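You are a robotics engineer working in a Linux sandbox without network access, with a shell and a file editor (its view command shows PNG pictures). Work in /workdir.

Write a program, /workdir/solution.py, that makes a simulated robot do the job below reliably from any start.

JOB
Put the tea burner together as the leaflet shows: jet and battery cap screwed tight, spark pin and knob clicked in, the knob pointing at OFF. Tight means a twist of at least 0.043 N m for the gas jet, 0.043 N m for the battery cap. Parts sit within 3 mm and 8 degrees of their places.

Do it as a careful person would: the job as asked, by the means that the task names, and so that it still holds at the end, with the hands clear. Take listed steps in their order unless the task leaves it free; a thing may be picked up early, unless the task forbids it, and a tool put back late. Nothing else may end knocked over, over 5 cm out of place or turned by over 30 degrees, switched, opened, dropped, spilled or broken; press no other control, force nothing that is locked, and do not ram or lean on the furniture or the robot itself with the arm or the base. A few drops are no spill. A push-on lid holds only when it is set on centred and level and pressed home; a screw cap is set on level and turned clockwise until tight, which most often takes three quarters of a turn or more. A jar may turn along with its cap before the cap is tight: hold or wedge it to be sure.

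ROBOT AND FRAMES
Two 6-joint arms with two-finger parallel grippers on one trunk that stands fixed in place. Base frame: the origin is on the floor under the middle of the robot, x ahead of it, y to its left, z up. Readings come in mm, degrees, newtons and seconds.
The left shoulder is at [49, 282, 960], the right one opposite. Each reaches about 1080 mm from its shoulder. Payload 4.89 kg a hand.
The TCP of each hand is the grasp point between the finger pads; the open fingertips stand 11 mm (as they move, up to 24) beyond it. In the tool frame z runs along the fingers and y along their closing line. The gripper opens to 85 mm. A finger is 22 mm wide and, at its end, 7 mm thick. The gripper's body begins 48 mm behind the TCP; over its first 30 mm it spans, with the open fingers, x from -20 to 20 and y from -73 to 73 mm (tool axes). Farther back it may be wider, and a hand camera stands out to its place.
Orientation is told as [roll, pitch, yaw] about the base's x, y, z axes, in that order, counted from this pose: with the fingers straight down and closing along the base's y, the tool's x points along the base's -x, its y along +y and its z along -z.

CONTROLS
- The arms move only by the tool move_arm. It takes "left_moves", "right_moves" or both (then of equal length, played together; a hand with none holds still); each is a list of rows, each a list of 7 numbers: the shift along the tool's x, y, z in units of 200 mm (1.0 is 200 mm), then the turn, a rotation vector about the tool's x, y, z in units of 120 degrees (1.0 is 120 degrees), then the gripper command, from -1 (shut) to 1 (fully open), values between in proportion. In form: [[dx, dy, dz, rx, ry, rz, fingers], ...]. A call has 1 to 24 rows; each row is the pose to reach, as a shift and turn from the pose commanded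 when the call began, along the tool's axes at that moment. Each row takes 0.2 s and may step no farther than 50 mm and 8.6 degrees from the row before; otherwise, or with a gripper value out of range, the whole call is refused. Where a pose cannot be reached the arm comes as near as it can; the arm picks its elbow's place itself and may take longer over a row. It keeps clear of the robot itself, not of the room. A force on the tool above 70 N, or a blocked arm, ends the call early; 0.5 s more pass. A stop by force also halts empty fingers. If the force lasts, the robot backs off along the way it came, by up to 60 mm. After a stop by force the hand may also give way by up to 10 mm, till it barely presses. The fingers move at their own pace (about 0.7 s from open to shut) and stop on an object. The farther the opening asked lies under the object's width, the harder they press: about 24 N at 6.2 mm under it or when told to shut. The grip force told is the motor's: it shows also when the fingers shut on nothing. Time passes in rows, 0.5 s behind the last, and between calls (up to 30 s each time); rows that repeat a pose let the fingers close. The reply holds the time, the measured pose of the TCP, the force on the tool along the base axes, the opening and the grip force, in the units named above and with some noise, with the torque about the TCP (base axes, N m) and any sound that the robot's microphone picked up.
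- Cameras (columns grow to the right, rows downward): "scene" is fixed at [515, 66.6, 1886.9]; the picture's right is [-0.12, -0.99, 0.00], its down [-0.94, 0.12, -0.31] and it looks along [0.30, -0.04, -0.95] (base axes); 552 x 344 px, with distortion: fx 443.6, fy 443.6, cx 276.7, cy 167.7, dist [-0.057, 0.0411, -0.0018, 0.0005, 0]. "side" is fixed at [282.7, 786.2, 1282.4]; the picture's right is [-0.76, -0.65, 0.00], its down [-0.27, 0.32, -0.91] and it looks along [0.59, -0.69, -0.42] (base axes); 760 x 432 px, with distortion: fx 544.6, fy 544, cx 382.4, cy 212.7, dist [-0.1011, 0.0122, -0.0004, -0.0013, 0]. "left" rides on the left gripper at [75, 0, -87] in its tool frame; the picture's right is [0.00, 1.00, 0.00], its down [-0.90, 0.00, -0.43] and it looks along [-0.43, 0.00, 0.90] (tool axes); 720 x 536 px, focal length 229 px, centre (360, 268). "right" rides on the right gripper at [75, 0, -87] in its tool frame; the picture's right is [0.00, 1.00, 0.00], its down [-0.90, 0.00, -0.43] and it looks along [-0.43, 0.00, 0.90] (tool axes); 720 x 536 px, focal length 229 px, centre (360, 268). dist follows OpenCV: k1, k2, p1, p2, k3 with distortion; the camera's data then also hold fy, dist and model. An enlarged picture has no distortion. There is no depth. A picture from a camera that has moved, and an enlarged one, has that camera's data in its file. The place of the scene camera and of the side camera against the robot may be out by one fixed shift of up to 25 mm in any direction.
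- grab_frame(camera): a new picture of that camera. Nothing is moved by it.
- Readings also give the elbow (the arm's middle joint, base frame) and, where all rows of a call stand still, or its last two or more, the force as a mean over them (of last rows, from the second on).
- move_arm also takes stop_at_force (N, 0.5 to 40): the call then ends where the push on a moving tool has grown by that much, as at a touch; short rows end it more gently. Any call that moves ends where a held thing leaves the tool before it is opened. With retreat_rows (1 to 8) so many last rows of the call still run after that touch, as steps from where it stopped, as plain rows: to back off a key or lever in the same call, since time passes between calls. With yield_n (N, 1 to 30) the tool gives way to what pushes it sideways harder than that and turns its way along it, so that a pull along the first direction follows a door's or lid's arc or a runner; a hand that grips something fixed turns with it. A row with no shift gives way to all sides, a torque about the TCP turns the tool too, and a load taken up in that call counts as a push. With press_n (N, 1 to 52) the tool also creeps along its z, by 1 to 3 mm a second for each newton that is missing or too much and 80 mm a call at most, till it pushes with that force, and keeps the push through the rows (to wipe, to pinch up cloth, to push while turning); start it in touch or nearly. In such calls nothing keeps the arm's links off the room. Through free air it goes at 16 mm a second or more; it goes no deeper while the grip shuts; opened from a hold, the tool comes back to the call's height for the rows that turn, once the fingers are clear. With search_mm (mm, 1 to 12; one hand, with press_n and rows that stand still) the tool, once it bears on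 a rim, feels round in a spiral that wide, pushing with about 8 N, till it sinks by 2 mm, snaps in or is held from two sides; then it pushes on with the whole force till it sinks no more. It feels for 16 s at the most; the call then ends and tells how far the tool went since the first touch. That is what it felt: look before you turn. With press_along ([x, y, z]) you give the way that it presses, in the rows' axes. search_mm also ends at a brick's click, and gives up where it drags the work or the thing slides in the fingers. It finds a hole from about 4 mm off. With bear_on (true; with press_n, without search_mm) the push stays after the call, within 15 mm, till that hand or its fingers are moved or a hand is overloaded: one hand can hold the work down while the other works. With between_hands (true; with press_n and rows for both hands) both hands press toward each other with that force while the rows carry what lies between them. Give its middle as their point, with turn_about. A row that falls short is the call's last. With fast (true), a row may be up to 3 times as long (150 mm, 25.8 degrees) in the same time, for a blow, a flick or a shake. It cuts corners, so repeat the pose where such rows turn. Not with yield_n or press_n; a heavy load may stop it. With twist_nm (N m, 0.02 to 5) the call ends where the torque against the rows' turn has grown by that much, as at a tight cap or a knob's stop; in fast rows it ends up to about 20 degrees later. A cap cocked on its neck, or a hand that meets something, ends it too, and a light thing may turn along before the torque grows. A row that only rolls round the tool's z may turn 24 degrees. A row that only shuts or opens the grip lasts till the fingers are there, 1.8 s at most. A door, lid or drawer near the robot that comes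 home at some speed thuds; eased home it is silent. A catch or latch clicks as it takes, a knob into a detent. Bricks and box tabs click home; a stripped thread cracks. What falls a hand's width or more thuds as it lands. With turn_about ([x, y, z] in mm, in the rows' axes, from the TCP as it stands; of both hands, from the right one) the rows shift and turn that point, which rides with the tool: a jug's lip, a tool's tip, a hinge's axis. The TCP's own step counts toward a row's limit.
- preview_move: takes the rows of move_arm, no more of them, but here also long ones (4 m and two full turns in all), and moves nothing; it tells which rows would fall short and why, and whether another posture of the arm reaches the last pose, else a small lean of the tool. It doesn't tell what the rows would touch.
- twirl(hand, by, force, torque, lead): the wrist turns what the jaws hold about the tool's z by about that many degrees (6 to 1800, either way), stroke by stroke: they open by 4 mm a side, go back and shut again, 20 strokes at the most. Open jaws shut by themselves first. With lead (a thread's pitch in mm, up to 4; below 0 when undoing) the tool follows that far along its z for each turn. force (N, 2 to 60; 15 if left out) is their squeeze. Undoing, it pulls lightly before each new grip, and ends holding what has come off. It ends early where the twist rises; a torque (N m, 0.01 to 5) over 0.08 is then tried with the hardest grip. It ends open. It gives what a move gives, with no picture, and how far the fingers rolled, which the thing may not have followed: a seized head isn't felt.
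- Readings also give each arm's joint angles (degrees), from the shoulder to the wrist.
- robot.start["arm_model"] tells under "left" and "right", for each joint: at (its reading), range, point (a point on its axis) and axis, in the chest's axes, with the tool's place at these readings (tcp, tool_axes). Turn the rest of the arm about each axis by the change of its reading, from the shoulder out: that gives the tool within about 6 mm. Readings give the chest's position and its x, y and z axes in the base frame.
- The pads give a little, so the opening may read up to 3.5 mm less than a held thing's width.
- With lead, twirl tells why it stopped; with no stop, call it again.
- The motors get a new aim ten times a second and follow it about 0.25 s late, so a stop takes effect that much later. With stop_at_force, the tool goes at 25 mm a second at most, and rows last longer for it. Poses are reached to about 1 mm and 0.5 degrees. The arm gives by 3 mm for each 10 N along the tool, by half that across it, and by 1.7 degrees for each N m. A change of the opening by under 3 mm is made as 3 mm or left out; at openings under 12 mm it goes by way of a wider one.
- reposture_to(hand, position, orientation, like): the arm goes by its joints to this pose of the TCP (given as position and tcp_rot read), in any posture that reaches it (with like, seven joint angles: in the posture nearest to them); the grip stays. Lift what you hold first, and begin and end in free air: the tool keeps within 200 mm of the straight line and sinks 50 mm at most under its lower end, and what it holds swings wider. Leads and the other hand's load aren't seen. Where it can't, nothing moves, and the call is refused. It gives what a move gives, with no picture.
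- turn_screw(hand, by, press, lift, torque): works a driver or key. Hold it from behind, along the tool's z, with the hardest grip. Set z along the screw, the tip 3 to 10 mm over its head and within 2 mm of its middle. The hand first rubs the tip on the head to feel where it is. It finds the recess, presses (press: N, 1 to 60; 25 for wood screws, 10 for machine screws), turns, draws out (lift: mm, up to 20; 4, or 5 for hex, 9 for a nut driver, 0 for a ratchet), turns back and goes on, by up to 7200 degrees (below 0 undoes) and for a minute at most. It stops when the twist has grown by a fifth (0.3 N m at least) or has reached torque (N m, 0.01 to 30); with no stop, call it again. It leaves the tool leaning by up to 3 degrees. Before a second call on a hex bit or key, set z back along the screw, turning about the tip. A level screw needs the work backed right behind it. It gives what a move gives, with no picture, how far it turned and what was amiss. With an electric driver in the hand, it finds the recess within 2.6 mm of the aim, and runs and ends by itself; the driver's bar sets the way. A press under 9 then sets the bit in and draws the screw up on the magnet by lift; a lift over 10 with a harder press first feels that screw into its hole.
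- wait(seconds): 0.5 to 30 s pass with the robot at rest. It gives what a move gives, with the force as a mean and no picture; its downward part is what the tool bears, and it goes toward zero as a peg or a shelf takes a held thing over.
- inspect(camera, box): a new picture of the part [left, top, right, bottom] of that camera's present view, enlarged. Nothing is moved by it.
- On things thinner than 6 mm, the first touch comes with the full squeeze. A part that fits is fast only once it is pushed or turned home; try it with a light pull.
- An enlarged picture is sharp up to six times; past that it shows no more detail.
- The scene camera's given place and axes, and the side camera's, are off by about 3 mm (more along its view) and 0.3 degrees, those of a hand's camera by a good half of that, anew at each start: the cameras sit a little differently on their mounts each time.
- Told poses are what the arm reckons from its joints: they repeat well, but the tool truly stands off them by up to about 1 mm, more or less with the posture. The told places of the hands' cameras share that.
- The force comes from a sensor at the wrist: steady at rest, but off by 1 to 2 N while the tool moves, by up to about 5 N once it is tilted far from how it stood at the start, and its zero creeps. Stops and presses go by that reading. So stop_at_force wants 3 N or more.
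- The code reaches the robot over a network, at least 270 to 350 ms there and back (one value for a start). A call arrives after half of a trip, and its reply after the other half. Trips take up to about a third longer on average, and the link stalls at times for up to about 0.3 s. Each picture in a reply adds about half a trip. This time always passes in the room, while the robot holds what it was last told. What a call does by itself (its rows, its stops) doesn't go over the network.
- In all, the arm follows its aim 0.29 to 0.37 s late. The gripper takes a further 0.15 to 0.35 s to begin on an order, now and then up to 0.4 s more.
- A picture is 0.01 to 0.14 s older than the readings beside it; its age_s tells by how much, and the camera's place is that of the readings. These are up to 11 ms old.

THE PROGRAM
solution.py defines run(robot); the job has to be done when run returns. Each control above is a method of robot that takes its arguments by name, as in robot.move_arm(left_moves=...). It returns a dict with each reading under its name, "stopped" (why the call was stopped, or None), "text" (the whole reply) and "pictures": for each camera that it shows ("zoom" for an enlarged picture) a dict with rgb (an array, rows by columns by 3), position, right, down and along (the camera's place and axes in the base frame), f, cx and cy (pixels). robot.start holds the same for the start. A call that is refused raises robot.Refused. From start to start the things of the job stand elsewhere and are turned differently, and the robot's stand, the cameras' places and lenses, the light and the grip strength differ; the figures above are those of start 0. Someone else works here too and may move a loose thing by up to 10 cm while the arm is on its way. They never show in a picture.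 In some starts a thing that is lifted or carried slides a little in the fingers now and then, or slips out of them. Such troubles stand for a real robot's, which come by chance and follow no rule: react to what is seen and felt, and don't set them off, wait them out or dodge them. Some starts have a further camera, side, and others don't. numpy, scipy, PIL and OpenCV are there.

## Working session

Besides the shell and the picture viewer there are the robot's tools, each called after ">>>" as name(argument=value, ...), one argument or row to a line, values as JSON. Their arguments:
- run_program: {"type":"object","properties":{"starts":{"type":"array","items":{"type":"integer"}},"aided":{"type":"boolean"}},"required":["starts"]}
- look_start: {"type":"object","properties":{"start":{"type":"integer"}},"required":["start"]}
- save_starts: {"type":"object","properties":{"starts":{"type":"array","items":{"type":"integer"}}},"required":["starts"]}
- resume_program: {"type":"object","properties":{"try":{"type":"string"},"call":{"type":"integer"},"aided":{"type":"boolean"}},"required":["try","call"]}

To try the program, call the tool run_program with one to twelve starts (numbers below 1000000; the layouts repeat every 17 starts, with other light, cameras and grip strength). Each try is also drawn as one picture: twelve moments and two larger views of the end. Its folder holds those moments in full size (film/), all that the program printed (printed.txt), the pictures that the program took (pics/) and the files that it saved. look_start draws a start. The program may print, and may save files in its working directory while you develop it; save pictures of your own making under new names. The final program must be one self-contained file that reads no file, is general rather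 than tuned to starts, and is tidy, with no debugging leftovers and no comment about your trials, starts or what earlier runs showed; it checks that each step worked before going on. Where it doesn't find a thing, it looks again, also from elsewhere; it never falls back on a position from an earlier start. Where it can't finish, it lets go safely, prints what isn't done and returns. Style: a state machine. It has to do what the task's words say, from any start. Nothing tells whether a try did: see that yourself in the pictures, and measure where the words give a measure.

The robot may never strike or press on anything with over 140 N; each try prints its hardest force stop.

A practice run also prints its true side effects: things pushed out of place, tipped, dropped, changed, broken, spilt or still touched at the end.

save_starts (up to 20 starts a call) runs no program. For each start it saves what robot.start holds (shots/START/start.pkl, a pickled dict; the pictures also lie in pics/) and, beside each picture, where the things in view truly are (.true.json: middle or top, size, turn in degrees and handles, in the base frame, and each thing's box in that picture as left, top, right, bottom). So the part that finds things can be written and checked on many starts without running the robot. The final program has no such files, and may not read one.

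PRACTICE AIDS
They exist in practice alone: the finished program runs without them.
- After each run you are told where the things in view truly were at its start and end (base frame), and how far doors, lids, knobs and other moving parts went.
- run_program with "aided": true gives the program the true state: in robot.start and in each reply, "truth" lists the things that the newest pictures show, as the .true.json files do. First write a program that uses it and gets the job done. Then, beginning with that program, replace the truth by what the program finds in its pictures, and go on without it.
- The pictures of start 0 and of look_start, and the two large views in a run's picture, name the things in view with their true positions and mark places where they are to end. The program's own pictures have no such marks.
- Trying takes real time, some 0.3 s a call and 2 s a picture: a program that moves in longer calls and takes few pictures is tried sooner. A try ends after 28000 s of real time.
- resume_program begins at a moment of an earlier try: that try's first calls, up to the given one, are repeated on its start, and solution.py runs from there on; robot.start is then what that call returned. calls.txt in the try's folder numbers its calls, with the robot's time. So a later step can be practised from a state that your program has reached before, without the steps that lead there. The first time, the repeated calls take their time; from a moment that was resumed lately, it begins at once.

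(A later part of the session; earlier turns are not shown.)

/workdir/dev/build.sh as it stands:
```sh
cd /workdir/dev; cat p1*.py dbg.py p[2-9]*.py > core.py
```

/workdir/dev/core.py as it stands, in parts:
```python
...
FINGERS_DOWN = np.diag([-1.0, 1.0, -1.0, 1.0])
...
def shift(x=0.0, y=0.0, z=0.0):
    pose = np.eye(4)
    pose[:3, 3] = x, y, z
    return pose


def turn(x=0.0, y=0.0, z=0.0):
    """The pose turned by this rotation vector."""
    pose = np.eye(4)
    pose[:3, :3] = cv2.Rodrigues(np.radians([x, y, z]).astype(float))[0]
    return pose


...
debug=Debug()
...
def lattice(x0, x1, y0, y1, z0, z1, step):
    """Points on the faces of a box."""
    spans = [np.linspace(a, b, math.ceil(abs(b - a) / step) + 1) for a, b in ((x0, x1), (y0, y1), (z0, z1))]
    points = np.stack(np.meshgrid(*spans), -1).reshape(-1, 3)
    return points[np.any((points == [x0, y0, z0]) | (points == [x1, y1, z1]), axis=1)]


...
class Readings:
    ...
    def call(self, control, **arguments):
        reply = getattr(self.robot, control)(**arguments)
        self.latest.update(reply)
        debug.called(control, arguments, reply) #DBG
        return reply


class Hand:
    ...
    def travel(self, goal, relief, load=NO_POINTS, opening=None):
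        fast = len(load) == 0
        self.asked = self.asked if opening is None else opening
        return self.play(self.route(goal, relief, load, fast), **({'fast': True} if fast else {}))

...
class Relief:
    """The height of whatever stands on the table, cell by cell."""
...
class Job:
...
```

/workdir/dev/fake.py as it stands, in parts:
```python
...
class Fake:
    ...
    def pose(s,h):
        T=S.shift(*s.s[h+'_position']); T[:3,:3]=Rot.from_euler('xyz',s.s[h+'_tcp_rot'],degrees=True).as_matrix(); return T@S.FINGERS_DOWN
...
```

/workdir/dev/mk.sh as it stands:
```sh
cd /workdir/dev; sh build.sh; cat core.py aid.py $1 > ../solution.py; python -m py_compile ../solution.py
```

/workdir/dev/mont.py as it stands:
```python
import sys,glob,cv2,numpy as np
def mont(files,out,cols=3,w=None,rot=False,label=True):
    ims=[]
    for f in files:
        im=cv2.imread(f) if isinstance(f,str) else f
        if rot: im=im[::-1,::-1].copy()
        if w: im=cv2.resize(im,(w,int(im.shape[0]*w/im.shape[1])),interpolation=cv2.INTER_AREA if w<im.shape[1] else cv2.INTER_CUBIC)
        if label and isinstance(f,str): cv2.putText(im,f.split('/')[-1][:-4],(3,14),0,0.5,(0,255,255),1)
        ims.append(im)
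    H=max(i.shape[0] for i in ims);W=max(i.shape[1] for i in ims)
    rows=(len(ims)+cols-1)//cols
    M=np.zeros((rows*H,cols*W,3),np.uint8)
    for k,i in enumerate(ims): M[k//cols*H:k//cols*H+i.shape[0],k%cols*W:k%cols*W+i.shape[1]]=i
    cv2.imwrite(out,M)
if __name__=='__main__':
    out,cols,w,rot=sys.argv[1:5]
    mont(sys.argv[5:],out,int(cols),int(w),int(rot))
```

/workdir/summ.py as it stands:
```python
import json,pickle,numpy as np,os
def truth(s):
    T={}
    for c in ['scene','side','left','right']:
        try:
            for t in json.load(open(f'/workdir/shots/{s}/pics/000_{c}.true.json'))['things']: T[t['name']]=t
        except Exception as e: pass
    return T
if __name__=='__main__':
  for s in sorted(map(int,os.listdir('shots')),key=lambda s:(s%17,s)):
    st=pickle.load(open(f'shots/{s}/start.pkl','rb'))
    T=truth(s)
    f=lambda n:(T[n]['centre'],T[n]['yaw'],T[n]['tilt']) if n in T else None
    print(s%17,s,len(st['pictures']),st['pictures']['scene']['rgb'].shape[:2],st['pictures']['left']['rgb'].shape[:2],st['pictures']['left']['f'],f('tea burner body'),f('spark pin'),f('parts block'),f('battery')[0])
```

>>> resume_program(
  try="010_start1",
  call=66,
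  aided=true,
)

```text
start 1: the program ran to its end; ended at 247 s after 61 calls; force stops 0; side effects: none; picture: runs/011_start1/film.png
truly, at the start (base frame, mm): tea burner body middle [840.0, -161.0, 785.0], turned -93.0 degrees; drip ring middle [1028.0, -494.0, 748.0], turned -9.0 degrees; burner cup middle [919.0, -356.0, 756.0], turned -68.0 degrees; flame ring middle [797.0, -341.0, 748.0], turned -90.0 degrees; burner cap middle [759.0, -459.0, 746.0], turned -45.0 degrees; pan support middle [904.0, 171.0, 772.0], turned 169.0 degrees; tea pan trivet middle [701.0, 317.0, 750.0], turned 77.0 degrees; knob collar middle [695.0, -362.0, 744.0], turned 54.0 degrees; battery middle [622.0, 115.0, 765.0], turned -143.0 degrees; gas jet middle [648.0, -249.0, 746.0], turned 60.0 degrees; spark pin middle [743.0, -8.0, 745.0], turned 166.0 degrees; gas knob middle [960.0, 5.0, 753.0], turned 20.0 degrees; battery cap middle [820.0, 12.0, 752.0], turned -97.0 degrees; parts block middle [725.0, 30.0, 751.0], turned -90.0 degrees
truly, at the end (base frame, mm): tea burner body middle [840.0, -161.0, 785.0], turned -93.0 degrees; drip ring middle [1028.0, -494.0, 748.0], turned -9.0 degrees; burner cup middle [919.0, -356.0, 756.0], turned -68.0 degrees; flame ring middle [797.0, -341.0, 748.0], turned -90.0 degrees; burner cap middle [759.0, -459.0, 746.0], turned -45.0 degrees; pan support middle [904.0, 171.0, 772.0], turned 169.0 degrees; tea pan trivet middle [701.0, 317.0, 750.0], turned 77.0 degrees; knob collar middle [695.0, -362.0, 744.0], turned 54.0 degrees; battery middle [622.0, 115.0, 765.0], turned -143.0 degrees; gas jet middle [862.0, -162.0, 829.0], turned 42.0 degrees; spark pin middle [743.0, -8.0, 745.0], turned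 166.0 degrees; gas knob middle [960.0, 5.0, 753.0], turned 20.0 degrees; battery cap middle [820.0, 12.0, 752.0], turned -97.0 degrees
, 0.0, 0.1] F [0.6, 0.0, 0.3] T [0.01, 0.1, -0.02] w 0.00 27.30 
 45 222.7 (0, 0, 0)
 46 223.8     move_ r 1  [699.5, -299.5, 900.0] [0.1, 0.0, 0.1] F [0.5, -0.2, 0.3] T [0.04, 0.07, -0.02] w 0.00 26.60 
 46 223.8 (1, 0, 0)
 47 225.0     move_ r 1  [698.6, -300.2, 900.0] [0.1, 0.0, 0.1] F [0.6, -0.1, 0.6] T [0.03, 0.09, -0.01] w 0.00 26.30 
 47 225.0 (1, 0, 0)
 48 226.2     move_ r 1  [699.6, -299.8, 900.2] [0.1, 0.0, 0.1] F [0.4, 0.0, 0.7] T [0.02, 0.05, -0.02] w 0.00 26.90 
 48 226.2 (-1, 0, 0)
 49 227.4     move_ r 1  [699.1, -298.8, 900.2] [0.1, 0.0, 0.1] F [0.0, 0.1, 0.8] T [-0.01, 0.0, -0.02] w 0.00 26.40 
 49 227.4 (0, 1, 0)
 50 228.6     move_ r 1  [699.7, -299.8, 900.0] [0.1, 0.0, 0.1] F [0.2, 0.0, 0.9] T [0.0, 0.02, -0.02] w 0.00 27.00 
 50 228.6 (0, -1, 0)
 51 229.8     move_ r 1  [699.3, -299.7, 879.7] [0.1, 0.0, 0.1] F [-0.6, -0.1, 0.3] T [0.02, -0.09, 0.0] w 0.00 27.00 
 51 229.8 (0, 0, 20)
 52 231.0     move_ r 1  [699.4, -299.6, 880.0] [0.1, 0.0, 0.1] F [-0.6, -0.2, 0.6] T [0.03, -0.09, -0.01] w 0.00 26.70 
 52 231.0 (0, 0, 0)
 53 232.1     move_ r 1  [699.3, -299.9, 899.4] [0.1, -0.1, 0.1] F [-0.1, 0.0, -0.3] T [0.01, -0.02, -0.02] w 0.00 26.30 
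 53 232.1 (0, 0, -20)
 54 233.3     move_ r 1  [699.2, -299.9, 899.3] [0.1, 0.0, 0.1] F [-0.3, -0.6, -0.5] T [0.1, -0.05, -0.03] w 0.00 26.80 
 54 233.3 (0, 0, 0)
 55 234.5     move_ r 1  [669.1, -299.8, 899.5] [0.1, -0.1, 0.1] F [0.1, 0.0, 0.2] T [0.01, 0.02, -0.02] w 0.00 26.90 
 55 234.5 (30, 0, 0)
 56 235.7     move_ r 1  [699.0, -299.8, 900.2] [0.1, 0.1, 0.1] F [-0.2, 0.0, -0.2] T [0.0, -0.04, -0.01] w 0.00 26.50 
 56 235.7 (-30, 0, 0)
 57 236.9     move_ r 1  [698.9, -299.7, 900.2] [0.1, 0.0, 0.1] F [-0.4, -0.1, -0.3] T [0.01, -0.06, -0.01] w 0.00 26.90 
 57 236.9 (0, 0, 0)
 58 239.1     move_ r 6  [622.6, -400.1, 916.6] [-0.1, -45.0, 0.0] F [1.3, 0.0, 0.3] T [0.0, 0.08, 0.04] w 0.00 27.20 
 59 240.8     move_ r 4  [622.6, -399.0, 776.7] [0.0, -45.0, 0.0] F [0.6, -0.2, 1.4] T [0.02, 0.12, 0.08] w 0.00 26.30 
 60 244.9     move_ r 18 {'stop_at_force': 4} [623.3, -400.0, 765.0] [0.0, -45.0, 0.0] F [1.2, 0.9, 2.2] T [-0.08, 0.14, -0.03] w 0.00 26.40 stopped in row 17 (right hand): the force on the tool changed by as much as was asked; the commanded pose now lies on the row's line, as far along as the tool got
 60 244.9 corner [632.79, -400.0, 739.95] [648.35, -400.0, 755.51]
 61 246.7     move_ r 4  [622.0, -400.7, 917.0] [0.0, -44.9, -0.1] F [0.4, 0.3, 0.3] T [-0.03, -0.01, 0.01] w 0.00 26.90
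```

```bash
cd /workdir; head -52 runs/011_start1/printed.txt | cut -c1-250
```

```text
  0   0.0 calibrated right [76.7, 0.9, -87.7] 0.00
  1 139.1     move_ r 1  [862.9, -165.1, 849.4] [0.4, -13.6, 96.1] F [0.8, -0.3, 0.8] T [0.06, 0.12, 0.0] w 14.10 32.60 
  2 140.7     move_ r 3  [862.9, -165.1, 849.4] [0.4, -13.6, 96.1] F [0.8, -0.8, -4.9] T [0.07, 0.12, 0.01] w 14.10 32.80 
  3 142.3     move_ r 3  [862.9, -165.1, 849.4] [0.4, -13.6, 96.1] F [0.5, -0.9, -5.2] T [0.04, 0.14, 0.01] w 14.10 32.80 
  4 143.9     move_ r 3  [862.9, -165.1, 849.4] [0.4, -13.6, 96.1] F [0.5, -0.2, 0.6] T [0.02, 0.17, 0.01] w 14.10 32.70 
  5 145.5     move_ r 3  [862.9, -165.1, 849.4] [0.4, -13.6, 96.1] F [0.9, 0.0, 0.5] T [0.03, 0.16, 0.02] w 14.10 33.10 
  6 147.5     move_ r 5  [861.7, -165.0, 849.7] [0.3, -13.7, 76.0] F [0.8, 0.7, 0.6] T [-0.08, 0.15, 0.03] w 14.10 33.50 
  7 149.4     move_ r 5  [860.9, -164.3, 849.5] [0.5, -13.4, 56.0] F [-3.4, -2.0, 0.5] T [-0.02, 0.12, 0.03] w 14.10 32.70 
  8 151.4     move_ r 5  [860.0, -163.8, 849.6] [0.3, -13.3, 36.1] F [-2.7, -0.8, 0.4] T [0.01, 0.24, 0.04] w 14.10 32.40 
  9 153.4     move_ r 5  [859.5, -162.9, 849.5] [0.5, -13.5, 16.4] F [-3.0, -1.8, 1.7] T [0.02, 0.22, 0.05] w 14.10 33.20 
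 10 155.4     move_ r 5  [859.3, -162.0, 849.4] [0.6, -13.6, -3.9] F [-6.9, -1.1, 2.8] T [-0.02, 0.21, 0.02] w 14.10 33.10 
 11 157.4     move_ r 5  [859.6, -160.8, 849.5] [0.3, -13.7, -23.9] F [-7.5, -1.2, 2.0] T [0.02, 0.23, 0.01] w 14.10 32.30 
 12 159.4     move_ r 5  [860.1, -160.0, 849.4] [0.3, -13.3, -44.0] F [-12.9, -0.6, 2.8] T [0.03, 0.12, 0.01] w 14.10 33.00 
 13 161.3     move_ r 5  [861.1, -159.3, 849.2] [0.4, -13.6, -64.0] F [-13.0, 0.1, 3.9] T [0.19, 0.29, 0.01] w 14.10 33.00 
 14 163.3     move_ r 5  [862.1, -158.8, 849.2] [0.2, -13.6, -83.8] F [-13.3, 0.2, 4.8] T [0.17, 0.25, -0.03] w 14.10 32.70 
 15 165.3     move_ r 1  [862.0, -158.7, 849.1] [0.1, -13.6, -83.8] F [-0.4, -1.0, -0.7] T [0.09, -0.08, 0.02] w 26.50 0.00 
 16 165.3 JET [862.7 -162.3 823.4 | yaw -169.9 tilt 0.0] 0.85
 17 171.2     move_ r 22  [866.4, -166.9, 847.6] [-0.4, -14.0, 80.5] F [0.7, 0.6, 0.5] T [-0.06, 0.1, 0.01] w 26.50 0.10 
 18 172.8     move_ r 3  [862.9, -165.2, 849.2] [0.4, -13.5, 96.2] F [1.0, 0.5, 0.0] T [-0.04, 0.14, 0.01] w 26.50 0.10 
 19 174.4     move_ r 1  [863.0, -165.2, 849.2] [0.4, -13.5, 96.2] F [1.1, 0.1, 0.0] T [0.04, 0.15, 0.01] w 14.10 32.90 
 20 176.4     move_ r 5  [861.8, -165.2, 849.0] [0.4, -13.5, 76.2] F [1.2, 0.0, 0.6] T [0.0, 0.23, 0.04] w 14.10 32.80 
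 21 178.3     move_ r 5  [860.6, -164.6, 849.0] [0.3, -13.3, 55.8] F [-2.6, -2.3, 0.9] T [0.02, 0.14, 0.03] w 14.10 32.50 
 22 180.3     move_ r 5  [860.0, -164.2, 848.7] [0.7, -13.6, 36.3] F [-1.7, -1.5, 0.8] T [-0.03, 0.25, 0.06] w 14.10 32.70 
 23 182.3     move_ r 5  [859.3, -163.1, 848.7] [0.6, -13.6, 16.0] F [-6.1, -3.2, 0.2] T [-0.05, 0.2, 0.09] w 14.10 32.90 
 24 184.3     move_ r 5  [860.8, -161.8, 848.8] [0.0, -14.0, -3.3] F [-1.8, -3.4, 1.3] T [-0.09, 0.08, 0.26] w 15.50 32.80 
 25 186.3     move_ r 5  [860.9, -161.3, 848.8] [0.4, -13.7, -24.5] F [0.0, -3.1, 0.3] T [-0.05, -0.1, 0.09] w 16.00 33.00 
 26 188.5     move_ r 5  [860.5, -160.1, 848.8] [0.4, -13.3, -43.7] F [-3.1, -4.8, 0.8] T [0.01, -0.09, 0.01] w 14.10 32.90 
 27 190.5     move_ r 5  [861.0, -159.4, 848.9] [0.1, -13.7, -63.5] F [-3.7, -3.8, 1.1] T [-0.01, -0.09, 0.28] w 15.50 32.60 
 28 192.4     move_ r 5  [862.1, -158.6, 848.6] [0.5, -13.4, -84.1] F [-3.6, -1.7, 0.5] T [0.04, 0.05, 0.09] w 16.00 32.80 
 29 194.0     move_ r 1  [863.4, -159.4, 848.8] [0.5, -13.4, -84.1] F [-0.9, -0.9, -0.2] T [0.07, -0.15, 0.02] w 26.00 0.10 
 30 194.0 JET [862.7 -162.3 823.6 | yaw 163.3 tilt 0.0] 0.89
 31 199.9     move_ r 22  [862.0, -164.8, 848.1] [0.1, -13.7, 80.1] F [1.0, 0.5, 0.3] T [-0.06, 0.14, 0.01] w 26.00 0.10 
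 32 201.5     move_ r 3  [863.0, -164.8, 849.2] [0.7, -13.9, 96.3] F [1.3, 0.9, 0.7] T [-0.12, 0.19, 0.03] w 26.00 0.10 
 33 203.1     move_ r 1  [863.1, -164.8, 849.3] [0.7, -13.9, 96.2] F [1.6, 0.7, 0.6] T [-0.07, 0.17, 0.02] w 16.00 32.70 
 34 205.0     move_ r 5  [861.9, -164.6, 848.8] [0.2, -13.6, 76.4] F [1.8, 1.8, 3.0] T [-0.08, 0.18, 0.04] w 14.10 32.70 
 35 207.0     move_ r 5  [860.7, -165.1, 848.8] [0.3, -13.6, 56.4] F [1.4, 0.6, 2.6] T [-0.02, 0.17, 0.31] w 15.50 33.30 
 36 209.0     move_ r 5  [860.1, -164.0, 848.4] [0.3, -13.7, 36.0] F [0.2, 0.7, 3.6] T [0.05, 0.11, 0.11] w 16.00 33.40 
 37 211.0     move_ r 5  [860.2, -162.7, 848.3] [0.4, -13.3, 15.9] F [0.3, 0.0, 0.3] T [0.02, 0.09, 0.06] w 14.10 32.70 
 38 213.0     move_ r 5  [860.2, -161.9, 848.2] [0.3, -13.8, -3.5] F [-0.2, 0.1, 0.9] T [-0.13, 0.0, 0.27] w 15.50 32.50 
 39 214.6     move_ r 1  [860.2, -161.8, 848.2] [0.2, -13.7, -4.0] F [0.0, 0.5, 0.5] T [-0.06, -0.04, 0.0] w 26.50 0.10 
 40 214.6 JET [862.7 -162.3 823.4 | yaw -79.8 tilt 0.0] 0.90
 41 216.9     move_ r 1  [860.2, -161.8, 848.2] [0.2, -13.7, -4.0] F [0.1, 0.4, 0.5] T [-0.06, -0.01, 0.0] w 30.40 0.00 
 42 218.3     move_ r 2  [860.0, -162.5, 908.3] [0.2, -13.7, -4.0] F [-0.6, 0.1, 0.8] T [-0.02, -0.08, 0.0] w 30.40 0.00 
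 43 220.3     move_ r 5  [700.3, -299.9, 900.2] [0.2, -0.2, 0.1] F [0.1, 0.0, 0.2] T [0.01, 0.03, -0.01] w 0.00 26.30 
 44 221.5     move_ r 1  [700.3, -300.0, 900.1] [0.1, 0.0, 0.1] F [0.5, -0.1, 0.0] T [0.02, 0.08, 0.0] w 0.00 26.40 
 44 221.5 (0, 0, 0)
 45 222.7     move_ r 1  [700.3, -300.0, 900.1] [0.1, 0.0, 0.1] F [0.6, 0.0, 0.3] T [0.01, 0.1, -0.02] w 0.00 27.30 
 45 222.7 (0, 0, 0)
 46 223.8     move_ r 1  [699.5, -299.5, 900.0] [0.1, 0.0, 0.1] F [0.5, -0.2, 0.3] T [0.04, 0.07, -0.02] w 0.00 26.60 
 46 223.8 (1, 0, 0)
 47 225.0     move_ r 1  [698.6, -300.2, 900.0] [0.1, 0.0, 0.1] F [0.6, -0.1, 0.6] T [0.03, 0.09, -0.01] w 0.00 26.30 
 47 225.0 (1, 0, 0)
```

```bash
cd /workdir; python - <<'E'
from summ import *
import collections
ext=collections.defaultdict(list)
for s in range(35):
    for n,t in truth(s).items(): ext[n].append(t['centre'][:2]+[t['foot_top_z'][0],t['tilt']])
for n,v in ext.items():
    v=np.array(v); print(n,len(v),v.min(0),v.max(0))
for s in range(17):
    T={}
    for k in (s,s+17): T.update(truth(k))
    print(s,T['tea burner body']['centre'],T['tea burner body']['yaw'])
E
cd dev; cat > x4.py <<'E'
def run(robot):
    job=Job(robot); out=[]
    rel=Relief(740,[lattice(600,1150,-600,600,740,890,10)])
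    for hand in job.hands:
        hand.travel(shift(815,hand.side*260-20,1165)@turn(y=-10)@FINGERS_DOWN,rel)
    for hand in job.hands:
        for bx in ([160,20,560,318],[0,0,720,536]):
            r=job.readings.call('inspect',camera=hand.name,box=bx)
            out.append(dict(hand=hand.name,picture=r['pictures']['zoom'],camera=hand.pose@hand.mount,tool=hand.pose,opening=hand.opening))
    pickle.dump(dict(views=out,truth=debug.truth),open('survey.pkl','wb'))
E
sh mk.sh x4.py; python fake.py 1
```

```text
tea burner body 35 [ 838. -174.  740.    0.] [892.  58. 740.   0.]
drip ring 35 [ 775. -521.  740.    0.] [1041. -253.  740.    0.]
burner cup 35 [ 746. -498.  740.    0.] [1026. -140.  740.    0.]
flame ring 35 [ 644. -495.  740.    0.] [ 942. -124.  740.    0.]
burner cap 35 [ 697. -503.  740.    0.] [ 893. -203.  740.    0.]
pan support 35 [863. 149. 740.   0.] [1102.  448.  740.    0.]
tea pan trivet 35 [655. 191. 740.   0.] [858. 433. 740.   0.]
knob collar 35 [ 695. -571.  740.    0.] [1000. -119.  740.    0.]
battery 35 [622. -27. 740.   0.] [744. 244. 740.   0.]
gas jet 35 [ 647. -424.  740.    0.] [792.  -2. 740.   0.]
spark pin 35 [667.  -8. 739.   0.] [852. 288. 755.  90.]
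gas knob 35 [874. -13. 740.   0.] [1063.  252.  740.    0.]
battery cap 35 [820. -10. 740.   0.] [926. 260. 740.   0.]
parts block 35 [685.  30. 740.   0.] [799. 254. 740.   0.]
0 [888.0, 50.0, 785.0] -90.0
1 [840.0, -161.0, 785.0] -93.0
2 [838.0, 50.0, 785.0] -90.0
3 [892.0, 58.0, 785.0] -90.0
4 [876.0, -74.0, 785.0] -92.0
5 [888.0, -100.0, 785.0] -90.0
6 [854.0, -104.0, 785.0] -95.0
7 [882.0, -7.0, 785.0] -91.0
8 [855.0, -52.0, 785.0] -86.0
9 [862.0, -16.0, 785.0] -96.0
10 [841.0, -125.0, 785.0] -93.0
11 [845.0, -99.0, 785.0] -87.0
12 [857.0, -69.0, 785.0] -94.0
13 [858.0, -20.0, 785.0] -93.0
14 [859.0, -174.0, 785.0] -89.0
15 [874.0, -88.0, 785.0] -89.0
16 [875.0, -45.0, 785.0] -86.0
  0   0.0 calibrated left [75.7, 0.02, -89.25] 0.87
  0   0.0 calibrated right [74.59, 0.46, -86.98] 0.87
  1   2.1     move_ l 6 {'fast': True} [815.0, 240.0, 1165.0] [0.0, -10.0, 0.0] F [0.0, 0.0, 0.0] T [0.0, 0.0, 0.0] w 85.00 0.00 
  2   4.0     move_ r 5 {'fast': True} [815.0, -280.0, 1165.0] [0.0, -10.0, -0.0] F [0.0, 0.0, 0.0] T [0.0, 0.0, 0.0] w 85.00 0.00 
```

>>> run_program(
  starts=[102,103,104,105,106,107],
  aided=true,
)

```text
start 102: the program ran to its end; ended at 7 s after 6 calls; force stops 0; side effects: none; picture: runs/012_start102/film.png
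truly, at the start (base frame, mm): tea burner body middle [888.0, 50.0, 785.0], turned -90.0 degrees; drip ring middle [853.0, -374.0, 748.0], turned -171.0 degrees; burner cup middle [955.0, -142.0, 756.0], turned 79.0 degrees; flame ring middle [819.0, -124.0, 748.0], turned 178.0 degrees; burner cap middle [850.0, -230.0, 746.0], turned -155.0 degrees; pan support middle [1040.0, 400.0, 772.0], turned 1.0 degrees; tea pan trivet middle [858.0, 390.0, 750.0], turned -70.0 degrees; knob collar middle [706.0, -282.0, 744.0], turned 166.0 degrees; battery middle [700.0, 120.0, 765.0], turned 123.0 degrees; gas jet middle [763.0, -181.0, 746.0], turned -120.0 degrees; spark pin middle [754.0, 219.0, 745.0], turned 161.0 degrees; gas knob middle [900.0, 252.0, 753.0], turned -8.0 degrees; battery cap middle [845.0, 197.0, 752.0], turned 84.0 degrees; parts block middle [743.0, 254.0, 751.0], turned -101.0 degrees
truly, at the end (base frame, mm): tea burner body middle [888.0, 50.0, 785.0], turned -90.0 degrees; drip ring middle [853.0, -374.0, 748.0], turned -171.0 degrees; burner cup middle [955.0, -142.0, 756.0], turned 79.0 degrees; flame ring middle [819.0, -124.0, 748.0], turned 178.0 degrees; burner cap middle [850.0, -230.0, 746.0], turned -155.0 degrees; pan support middle [1040.0, 400.0, 772.0], turned 1.0 degrees; tea pan trivet middle [858.0, 390.0, 750.0], turned -70.0 degrees; knob collar middle [706.0, -282.0, 744.0], turned 166.0 degrees; battery middle [700.0, 120.0, 765.0], turned 123.0 degrees; gas jet middle [763.0, -181.0, 746.0], turned -120.0 degrees; spark pin middle [754.0, 219.0, 745.0], turned 161.0 degrees; gas knob middle [900.0, 252.0, 753.0], turned -8.0 degrees; battery cap middle [845.0, 197.0, 752.0], turned 84.0 degrees; parts block middle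 [743.0, 254.0, 751.0], turned -101.0 degrees
  0   0.0 calibrated left [75.61, 0.96, -87.65] 0.74
  0   0.0 calibrated right [73.04, 1.04, -85.48] 0.68
  1   2.2     move_ l 6 {'fast': True} [815.0, 240.3, 1165.2] [0.1, -10.1, 0.1] F [0.4, -0.1, 0.2] T [0.02, 0.06, -0.01] w 85.20 0.00 
  2   4.5     move_ r 6 {'fast': True} [815.3, -279.8, 1165.4] [0.2, -9.9, 0.0] F [0.1, 0.6, 0.0] T [-0.11, 0.0, -0.01] w 85.20 0.10

start 103: the program ran to its end; ended at 7 s after 6 calls; force stops 0; side effects: none; picture: runs/012_start103/film.png
truly, at the start (base frame, mm): tea burner body middle [840.0, -161.0, 785.0], turned -93.0 degrees; drip ring middle [1028.0, -494.0, 748.0], turned -9.0 degrees; burner cup middle [919.0, -356.0, 756.0], turned -68.0 degrees; flame ring middle [797.0, -341.0, 748.0], turned -90.0 degrees; burner cap middle [759.0, -459.0, 746.0], turned -45.0 degrees; pan support middle [904.0, 171.0, 772.0], turned 169.0 degrees; tea pan trivet middle [701.0, 317.0, 750.0], turned 77.0 degrees; knob collar middle [695.0, -362.0, 744.0], turned 54.0 degrees; battery middle [622.0, 115.0, 765.0], turned -143.0 degrees; gas jet middle [648.0, -249.0, 746.0], turned 60.0 degrees; spark pin middle [743.0, -8.0, 745.0], turned 166.0 degrees; gas knob middle [960.0, 5.0, 753.0], turned 20.0 degrees; battery cap middle [820.0, 12.0, 752.0], turned -97.0 degrees; parts block middle [725.0, 30.0, 751.0], turned -90.0 degrees
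truly, at the end (base frame, mm): tea burner body middle [840.0, -161.0, 785.0], turned -93.0 degrees; drip ring middle [1028.0, -494.0, 748.0], turned -9.0 degrees; burner cup middle [919.0, -356.0, 756.0], turned -68.0 degrees; flame ring middle [797.0, -341.0, 748.0], turned -90.0 degrees; burner cap middle [759.0, -459.0, 746.0], turned -45.0 degrees; pan support middle [904.0, 171.0, 772.0], turned 169.0 degrees; tea pan trivet middle [701.0, 317.0, 750.0], turned 77.0 degrees; knob collar middle [695.0, -362.0, 744.0], turned 54.0 degrees; battery middle [622.0, 115.0, 765.0], turned -143.0 degrees; gas jet middle [648.0, -249.0, 746.0], turned 60.0 degrees; spark pin middle [743.0, -8.0, 745.0], turned 166.0 degrees; gas knob middle [960.0, 5.0, 753.0], turned 20.0 degrees; battery cap middle [820.0, 12.0, 752.0], turned -97.0 degrees
  0   0.0 calibrated left [74.98, -1.75, -87.27] 0.81
  0   0.0 calibrated right [76.57, -1.31, -89.12] 0.72
  1   2.1     move_ l 6 {'fast': True} [815.3, 240.3, 1164.9] [0.1, -9.9, -0.1] F [-0.4, 0.7, -0.5] T [-0.1, -0.07, -0.02] w 85.10 0.00 
  2   4.5     move_ r 6 {'fast': True} [814.5, -279.7, 1164.7] [0.0, -9.8, 0.0] F [0.5, -0.3, 0.2] T [0.06, 0.06, -0.01] w 85.10 0.00

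start 104: the program ran to its end; ended at 6 s after 6 calls; force stops 0; side effects: none; picture: runs/012_start104/film.png
truly, at the start (base frame, mm): tea burner body middle [838.0, 50.0, 785.0], turned -90.0 degrees; drip ring middle [1001.0, -291.0, 748.0], turned 156.0 degrees; burner cup middle [902.0, -140.0, 756.0], turned -32.0 degrees; flame ring middle [796.0, -133.0, 748.0], turned -128.0 degrees; burner cap middle [737.0, -301.0, 746.0], turned 66.0 degrees; pan support middle [902.0, 448.0, 772.0], turned -177.0 degrees; tea pan trivet middle [697.0, 433.0, 750.0], turned -171.0 degrees; knob collar middle [1000.0, -119.0, 744.0], turned 45.0 degrees; battery middle [667.0, 80.0, 765.0], turned -176.0 degrees; gas jet middle [667.0, -122.0, 746.0], turned -8.0 degrees; spark pin middle [667.0, 160.0, 745.0], turned 138.0 degrees; gas knob middle [952.0, 211.0, 753.0], turned -92.0 degrees; battery cap middle [885.0, 260.0, 752.0], turned 108.0 degrees; parts block middle [725.0, 230.0, 751.0], turned -90.0 degrees
truly, at the end (base frame, mm): tea burner body middle [838.0, 50.0, 785.0], turned -90.0 degrees; drip ring middle [1001.0, -291.0, 748.0], turned 156.0 degrees; burner cup middle [902.0, -140.0, 756.0], turned -32.0 degrees; flame ring middle [796.0, -133.0, 748.0], turned -128.0 degrees; burner cap middle [737.0, -301.0, 746.0], turned 66.0 degrees; pan support middle [902.0, 448.0, 772.0], turned -177.0 degrees; tea pan trivet middle [697.0, 433.0, 750.0], turned -171.0 degrees; knob collar middle [1000.0, -119.0, 744.0], turned 45.0 degrees; battery middle [667.0, 80.0, 765.0], turned -176.0 degrees; gas jet middle [667.0, -122.0, 746.0], turned -8.0 degrees; spark pin middle [667.0, 160.0, 745.0], turned 138.0 degrees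; gas knob middle [952.0, 211.0, 753.0], turned -92.0 degrees; battery cap middle [885.0, 260.0, 752.0], turned 108.0 degrees; parts block middle [725.0, 230.0, 751.0], turned -90.0 degrees
  0   0.0 calibrated left [73.83, 0.27, -88.06] 0.86
  0   0.0 calibrated right [75.72, -1.87, -88.41] 0.82
  1   1.8     move_ l 4 {'fast': True} [814.4, 240.0, 1164.9] [0.1, -9.8, 0.0] F [0.2, -0.5, 0.8] T [0.08, 0.02, -0.01] w 85.30 0.00 
  2   4.0     move_ r 6 {'fast': True} [814.5, -279.9, 1164.8] [-0.1, -9.9, 0.3] F [-0.5, 0.2, -0.3] T [-0.03, -0.08, 0.0] w 85.30 0.00

start 105: the program ran to its end; ended at 6 s after 6 calls; force stops 0; side effects: none; picture: runs/012_start105/film.png
truly, at the start (base frame, mm): tea burner body middle [892.0, 58.0, 785.0], turned -90.0 degrees; drip ring middle [967.0, -253.0, 748.0], turned -110.0 degrees; burner cup middle [747.0, -209.0, 756.0], turned -82.0 degrees; flame ring middle [766.0, -326.0, 748.0], turned -15.0 degrees; burner cap middle [834.0, -224.0, 746.0], turned -94.0 degrees; pan support middle [998.0, 361.0, 772.0], turned -81.0 degrees; tea pan trivet middle [774.0, 398.0, 750.0], turned -157.0 degrees; knob collar middle [779.0, -460.0, 744.0], turned -38.0 degrees; battery middle [710.0, 172.0, 765.0], turned 14.0 degrees; gas jet middle [738.0, -119.0, 746.0], turned 43.0 degrees; spark pin middle [733.0, 288.0, 745.0], turned 174.0 degrees; gas knob middle [941.0, 224.0, 753.0], turned 130.0 degrees; battery cap middle [845.0, 229.0, 752.0], turned 16.0 degrees; parts block middle [737.0, 253.0, 751.0], turned -74.0 degrees
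truly, at the end (base frame, mm): tea burner body middle [892.0, 58.0, 785.0], turned -90.0 degrees; drip ring middle [967.0, -253.0, 748.0], turned -110.0 degrees; burner cup middle [747.0, -209.0, 756.0], turned -82.0 degrees; flame ring middle [766.0, -326.0, 748.0], turned -15.0 degrees; burner cap middle [834.0, -224.0, 746.0], turned -94.0 degrees; pan support middle [998.0, 361.0, 772.0], turned -81.0 degrees; tea pan trivet middle [774.0, 398.0, 750.0], turned -157.0 degrees; knob collar middle [779.0, -460.0, 744.0], turned -38.0 degrees; battery middle [710.0, 172.0, 765.0], turned 14.0 degrees; gas jet middle [738.0, -119.0, 746.0], turned 43.0 degrees; spark pin middle [733.0, 288.0, 745.0], turned 174.0 degrees; gas knob middle [941.0, 224.0, 753.0], turned 130.0 degrees; battery cap middle [845.0, 229.0, 752.0], turned 16.0 degrees; parts block middle [737.0, 253.0, 751.0], turned -74.0 degrees
  0   0.0 calibrated left [76.14, -0.65, -90.22] 0.85
  0   0.0 calibrated right [74.17, -1.41, -86.28] 0.85
  1   2.0     move_ l 5 {'fast': True} [814.3, 239.4, 1164.1] [0.2, -9.9, 0.2] F [-0.1, 0.8, 0.7] T [-0.14, -0.01, -0.01] w 85.10 0.00 
  2   4.2     move_ r 5 {'fast': True} [815.5, -280.0, 1165.6] [-0.2, -10.0, 0.1] F [-0.7, 0.1, 0.1] T [0.0, -0.09, 0.03] w 85.10 0.10

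start 106: the program ran to its end; ended at 6 s after 6 calls; force stops 0; side effects: none; picture: runs/012_start106/film.png
truly, at the start (base frame, mm): tea burner body middle [876.0, -74.0, 785.0], turned -92.0 degrees; drip ring middle [974.0, -521.0, 748.0], turned 70.0 degrees; burner cup middle [956.0, -364.0, 756.0], turned 106.0 degrees; flame ring middle [744.0, -331.0, 748.0], turned 17.0 degrees; burner cap middle [854.0, -265.0, 746.0], turned -88.0 degrees; pan support middle [960.0, 335.0, 772.0], turned 55.0 degrees; tea pan trivet middle [768.0, 324.0, 750.0], turned 173.0 degrees; knob collar middle [714.0, -420.0, 744.0], turned 141.0 degrees; battery middle [744.0, 77.0, 765.0], turned 66.0 degrees; gas jet middle [792.0, -238.0, 746.0], turned -129.0 degrees; spark pin middle [784.0, 131.0, 745.0], turned -113.0 degrees; gas knob middle [1063.0, 151.0, 753.0], turned -48.0 degrees; battery cap middle [924.0, 152.0, 752.0], turned 8.0 degrees; parts block middle [767.0, 167.0, 751.0], turned -99.0 degrees
truly, at the end (base frame, mm): tea burner body middle [876.0, -74.0, 785.0], turned -92.0 degrees; drip ring middle [974.0, -521.0, 748.0], turned 70.0 degrees; burner cup middle [956.0, -364.0, 756.0], turned 106.0 degrees; flame ring middle [744.0, -331.0, 748.0], turned 17.0 degrees; burner cap middle [854.0, -265.0, 746.0], turned -88.0 degrees; pan support middle [960.0, 335.0, 772.0], turned 55.0 degrees; tea pan trivet middle [768.0, 324.0, 750.0], turned 173.0 degrees; knob collar middle [714.0, -420.0, 744.0], turned 141.0 degrees; battery middle [744.0, 77.0, 765.0], turned 66.0 degrees; gas jet middle [792.0, -238.0, 746.0], turned -129.0 degrees; spark pin middle [784.0, 131.0, 745.0], turned -113.0 degrees; gas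 knob middle [1063.0, 151.0, 753.0], turned -48.0 degrees; battery cap middle [924.0, 152.0, 752.0], turned 8.0 degrees; parts block middle [767.0, 167.0, 751.0], turned -99.0 degrees
  0   0.0 calibrated left [76.77, 2.22, -87.53] 0.79
  0   0.0 calibrated right [74.47, -0.13, -85.58] 0.82
  1   2.1     move_ l 6 {'fast': True} [815.0, 240.0, 1164.3] [0.1, -10.0, 0.1] F [-0.1, 0.4, 0.0] T [-0.06, -0.02, -0.01] w 85.00 0.00 
  2   4.1     move_ r 5 {'fast': True} [814.7, -280.3, 1164.6] [0.1, -9.7, 0.0] F [-1.1, -0.1, -0.5] T [0.01, -0.12, 0.03] w 85.00 0.00

start 107: the program ran to its end; ended at 7 s after 6 calls; force stops 0; side effects: none; picture: runs/012_start107/film.png
truly, at the start (base frame, mm): tea burner body middle [888.0, -100.0, 785.0], turned -90.0 degrees; drip ring middle [978.0, -436.0, 748.0], turned -10.0 degrees; burner cup middle [813.0, -498.0, 756.0], turned 117.0 degrees; flame ring middle [942.0, -288.0, 748.0], turned -65.0 degrees; burner cap middle [832.0, -367.0, 746.0], turned 9.0 degrees; pan support middle [1102.0, 149.0, 772.0], turned -127.0 degrees; tea pan trivet middle [851.0, 278.0, 750.0], turned -9.0 degrees; knob collar middle [721.0, -483.0, 744.0], turned 131.0 degrees; battery middle [693.0, -7.0, 765.0], turned -22.0 degrees; gas jet middle [701.0, -249.0, 746.0], turned 133.0 degrees; spark pin middle [780.0, 66.0, 745.0], turned -101.0 degrees; gas knob middle [945.0, 87.0, 753.0], turned 78.0 degrees; battery cap middle [900.0, 152.0, 752.0], turned 69.0 degrees; parts block middle [751.0, 95.0, 751.0], turned -71.0 degrees
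truly, at the end (base frame, mm): tea burner body middle [888.0, -100.0, 785.0], turned -90.0 degrees; drip ring middle [978.0, -436.0, 748.0], turned -10.0 degrees; burner cup middle [813.0, -498.0, 756.0], turned 117.0 degrees; flame ring middle [942.0, -288.0, 748.0], turned -65.0 degrees; burner cap middle [832.0, -367.0, 746.0], turned 9.0 degrees; pan support middle [1102.0, 149.0, 772.0], turned -127.0 degrees; tea pan trivet middle [851.0, 278.0, 750.0], turned -9.0 degrees; knob collar middle [721.0, -483.0, 744.0], turned 131.0 degrees; battery middle [693.0, -7.0, 765.0], turned -22.0 degrees; gas jet middle [701.0, -249.0, 746.0], turned 133.0 degrees; spark pin middle [780.0, 66.0, 745.0], turned -101.0 degrees; gas knob middle [945.0, 87.0, 753.0], turned 78.0 degrees; battery cap middle [900.0, 152.0, 752.0], turned 69.0 degrees; parts block middle [751.0, 95.0, 751.0], turned -71.0 degrees
  0   0.0 calibrated left [77.36, -1.05, -87.96] 0.83
  0   0.0 calibrated right [75.69, -1.93, -83.66] 0.82
  1   1.9     move_ l 5 {'fast': True} [814.7, 240.5, 1164.7] [0.1, -9.9, 0.0] F [-0.1, 1.0, 0.1] T [-0.16, 0.0, -0.03] w 85.20 0.00 
  2   4.1     move_ r 5 {'fast': True} [815.1, -279.3, 1164.4] [-0.1, -10.0, -0.1] F [0.4, -0.1, 0.5] T [0.01, 0.06, 0.0] w 85.20 0.00
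```

```bash
ls /workdir/runs
```

```text
002_start0
003_start0
004_start0
006_start1
007_start11
007_start12
008_start1
009_start1
010_start1
011_start1
012_start102
012_start103
012_start104
012_start105
012_start106
012_start107
```

```bash
cd /workdir; for d in runs/012*; do stat -c '%y %n' $d/survey.pkl $d/film.png; done; ls runs/012_start102/pics; python dev/mont.py /tmp/m.png 2 720 1 runs/012_start103/pics/00[3-6]*.png
```

```text
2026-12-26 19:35:44.937683197 +0000 runs/012_start102/survey.pkl
1970-01-01 00:00:00.000000000 +0000 runs/012_start102/film.png
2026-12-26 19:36:31.601614716 +0000 runs/012_start103/survey.pkl
1970-01-01 00:00:00.000000000 +0000 runs/012_start103/film.png
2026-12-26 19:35:46.589240717 +0000 runs/012_start104/survey.pkl
1970-01-01 00:00:00.000000000 +0000 runs/012_start104/film.png
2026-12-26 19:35:44.531592641 +0000 runs/012_start105/survey.pkl
1970-01-01 00:00:00.000000000 +0000 runs/012_start105/film.png
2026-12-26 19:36:30.801242333 +0000 runs/012_start106/survey.pkl
1970-01-01 00:00:00.000000000 +0000 runs/012_start106/film.png
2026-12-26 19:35:42.353240562 +0000 runs/012_start107/survey.pkl
1970-01-01 00:00:00.000000000 +0000 runs/012_start107/film.png
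000_left.json
000_left.png
000_right.json
000_right.png
000_scene.json
000_scene.png
000_side.json
000_side.png
003_zoom.json
003_zoom.png
004_zoom.json
004_zoom.png
006_zoom.json
006_zoom.png
007_zoom.json
007_zoom.png
```

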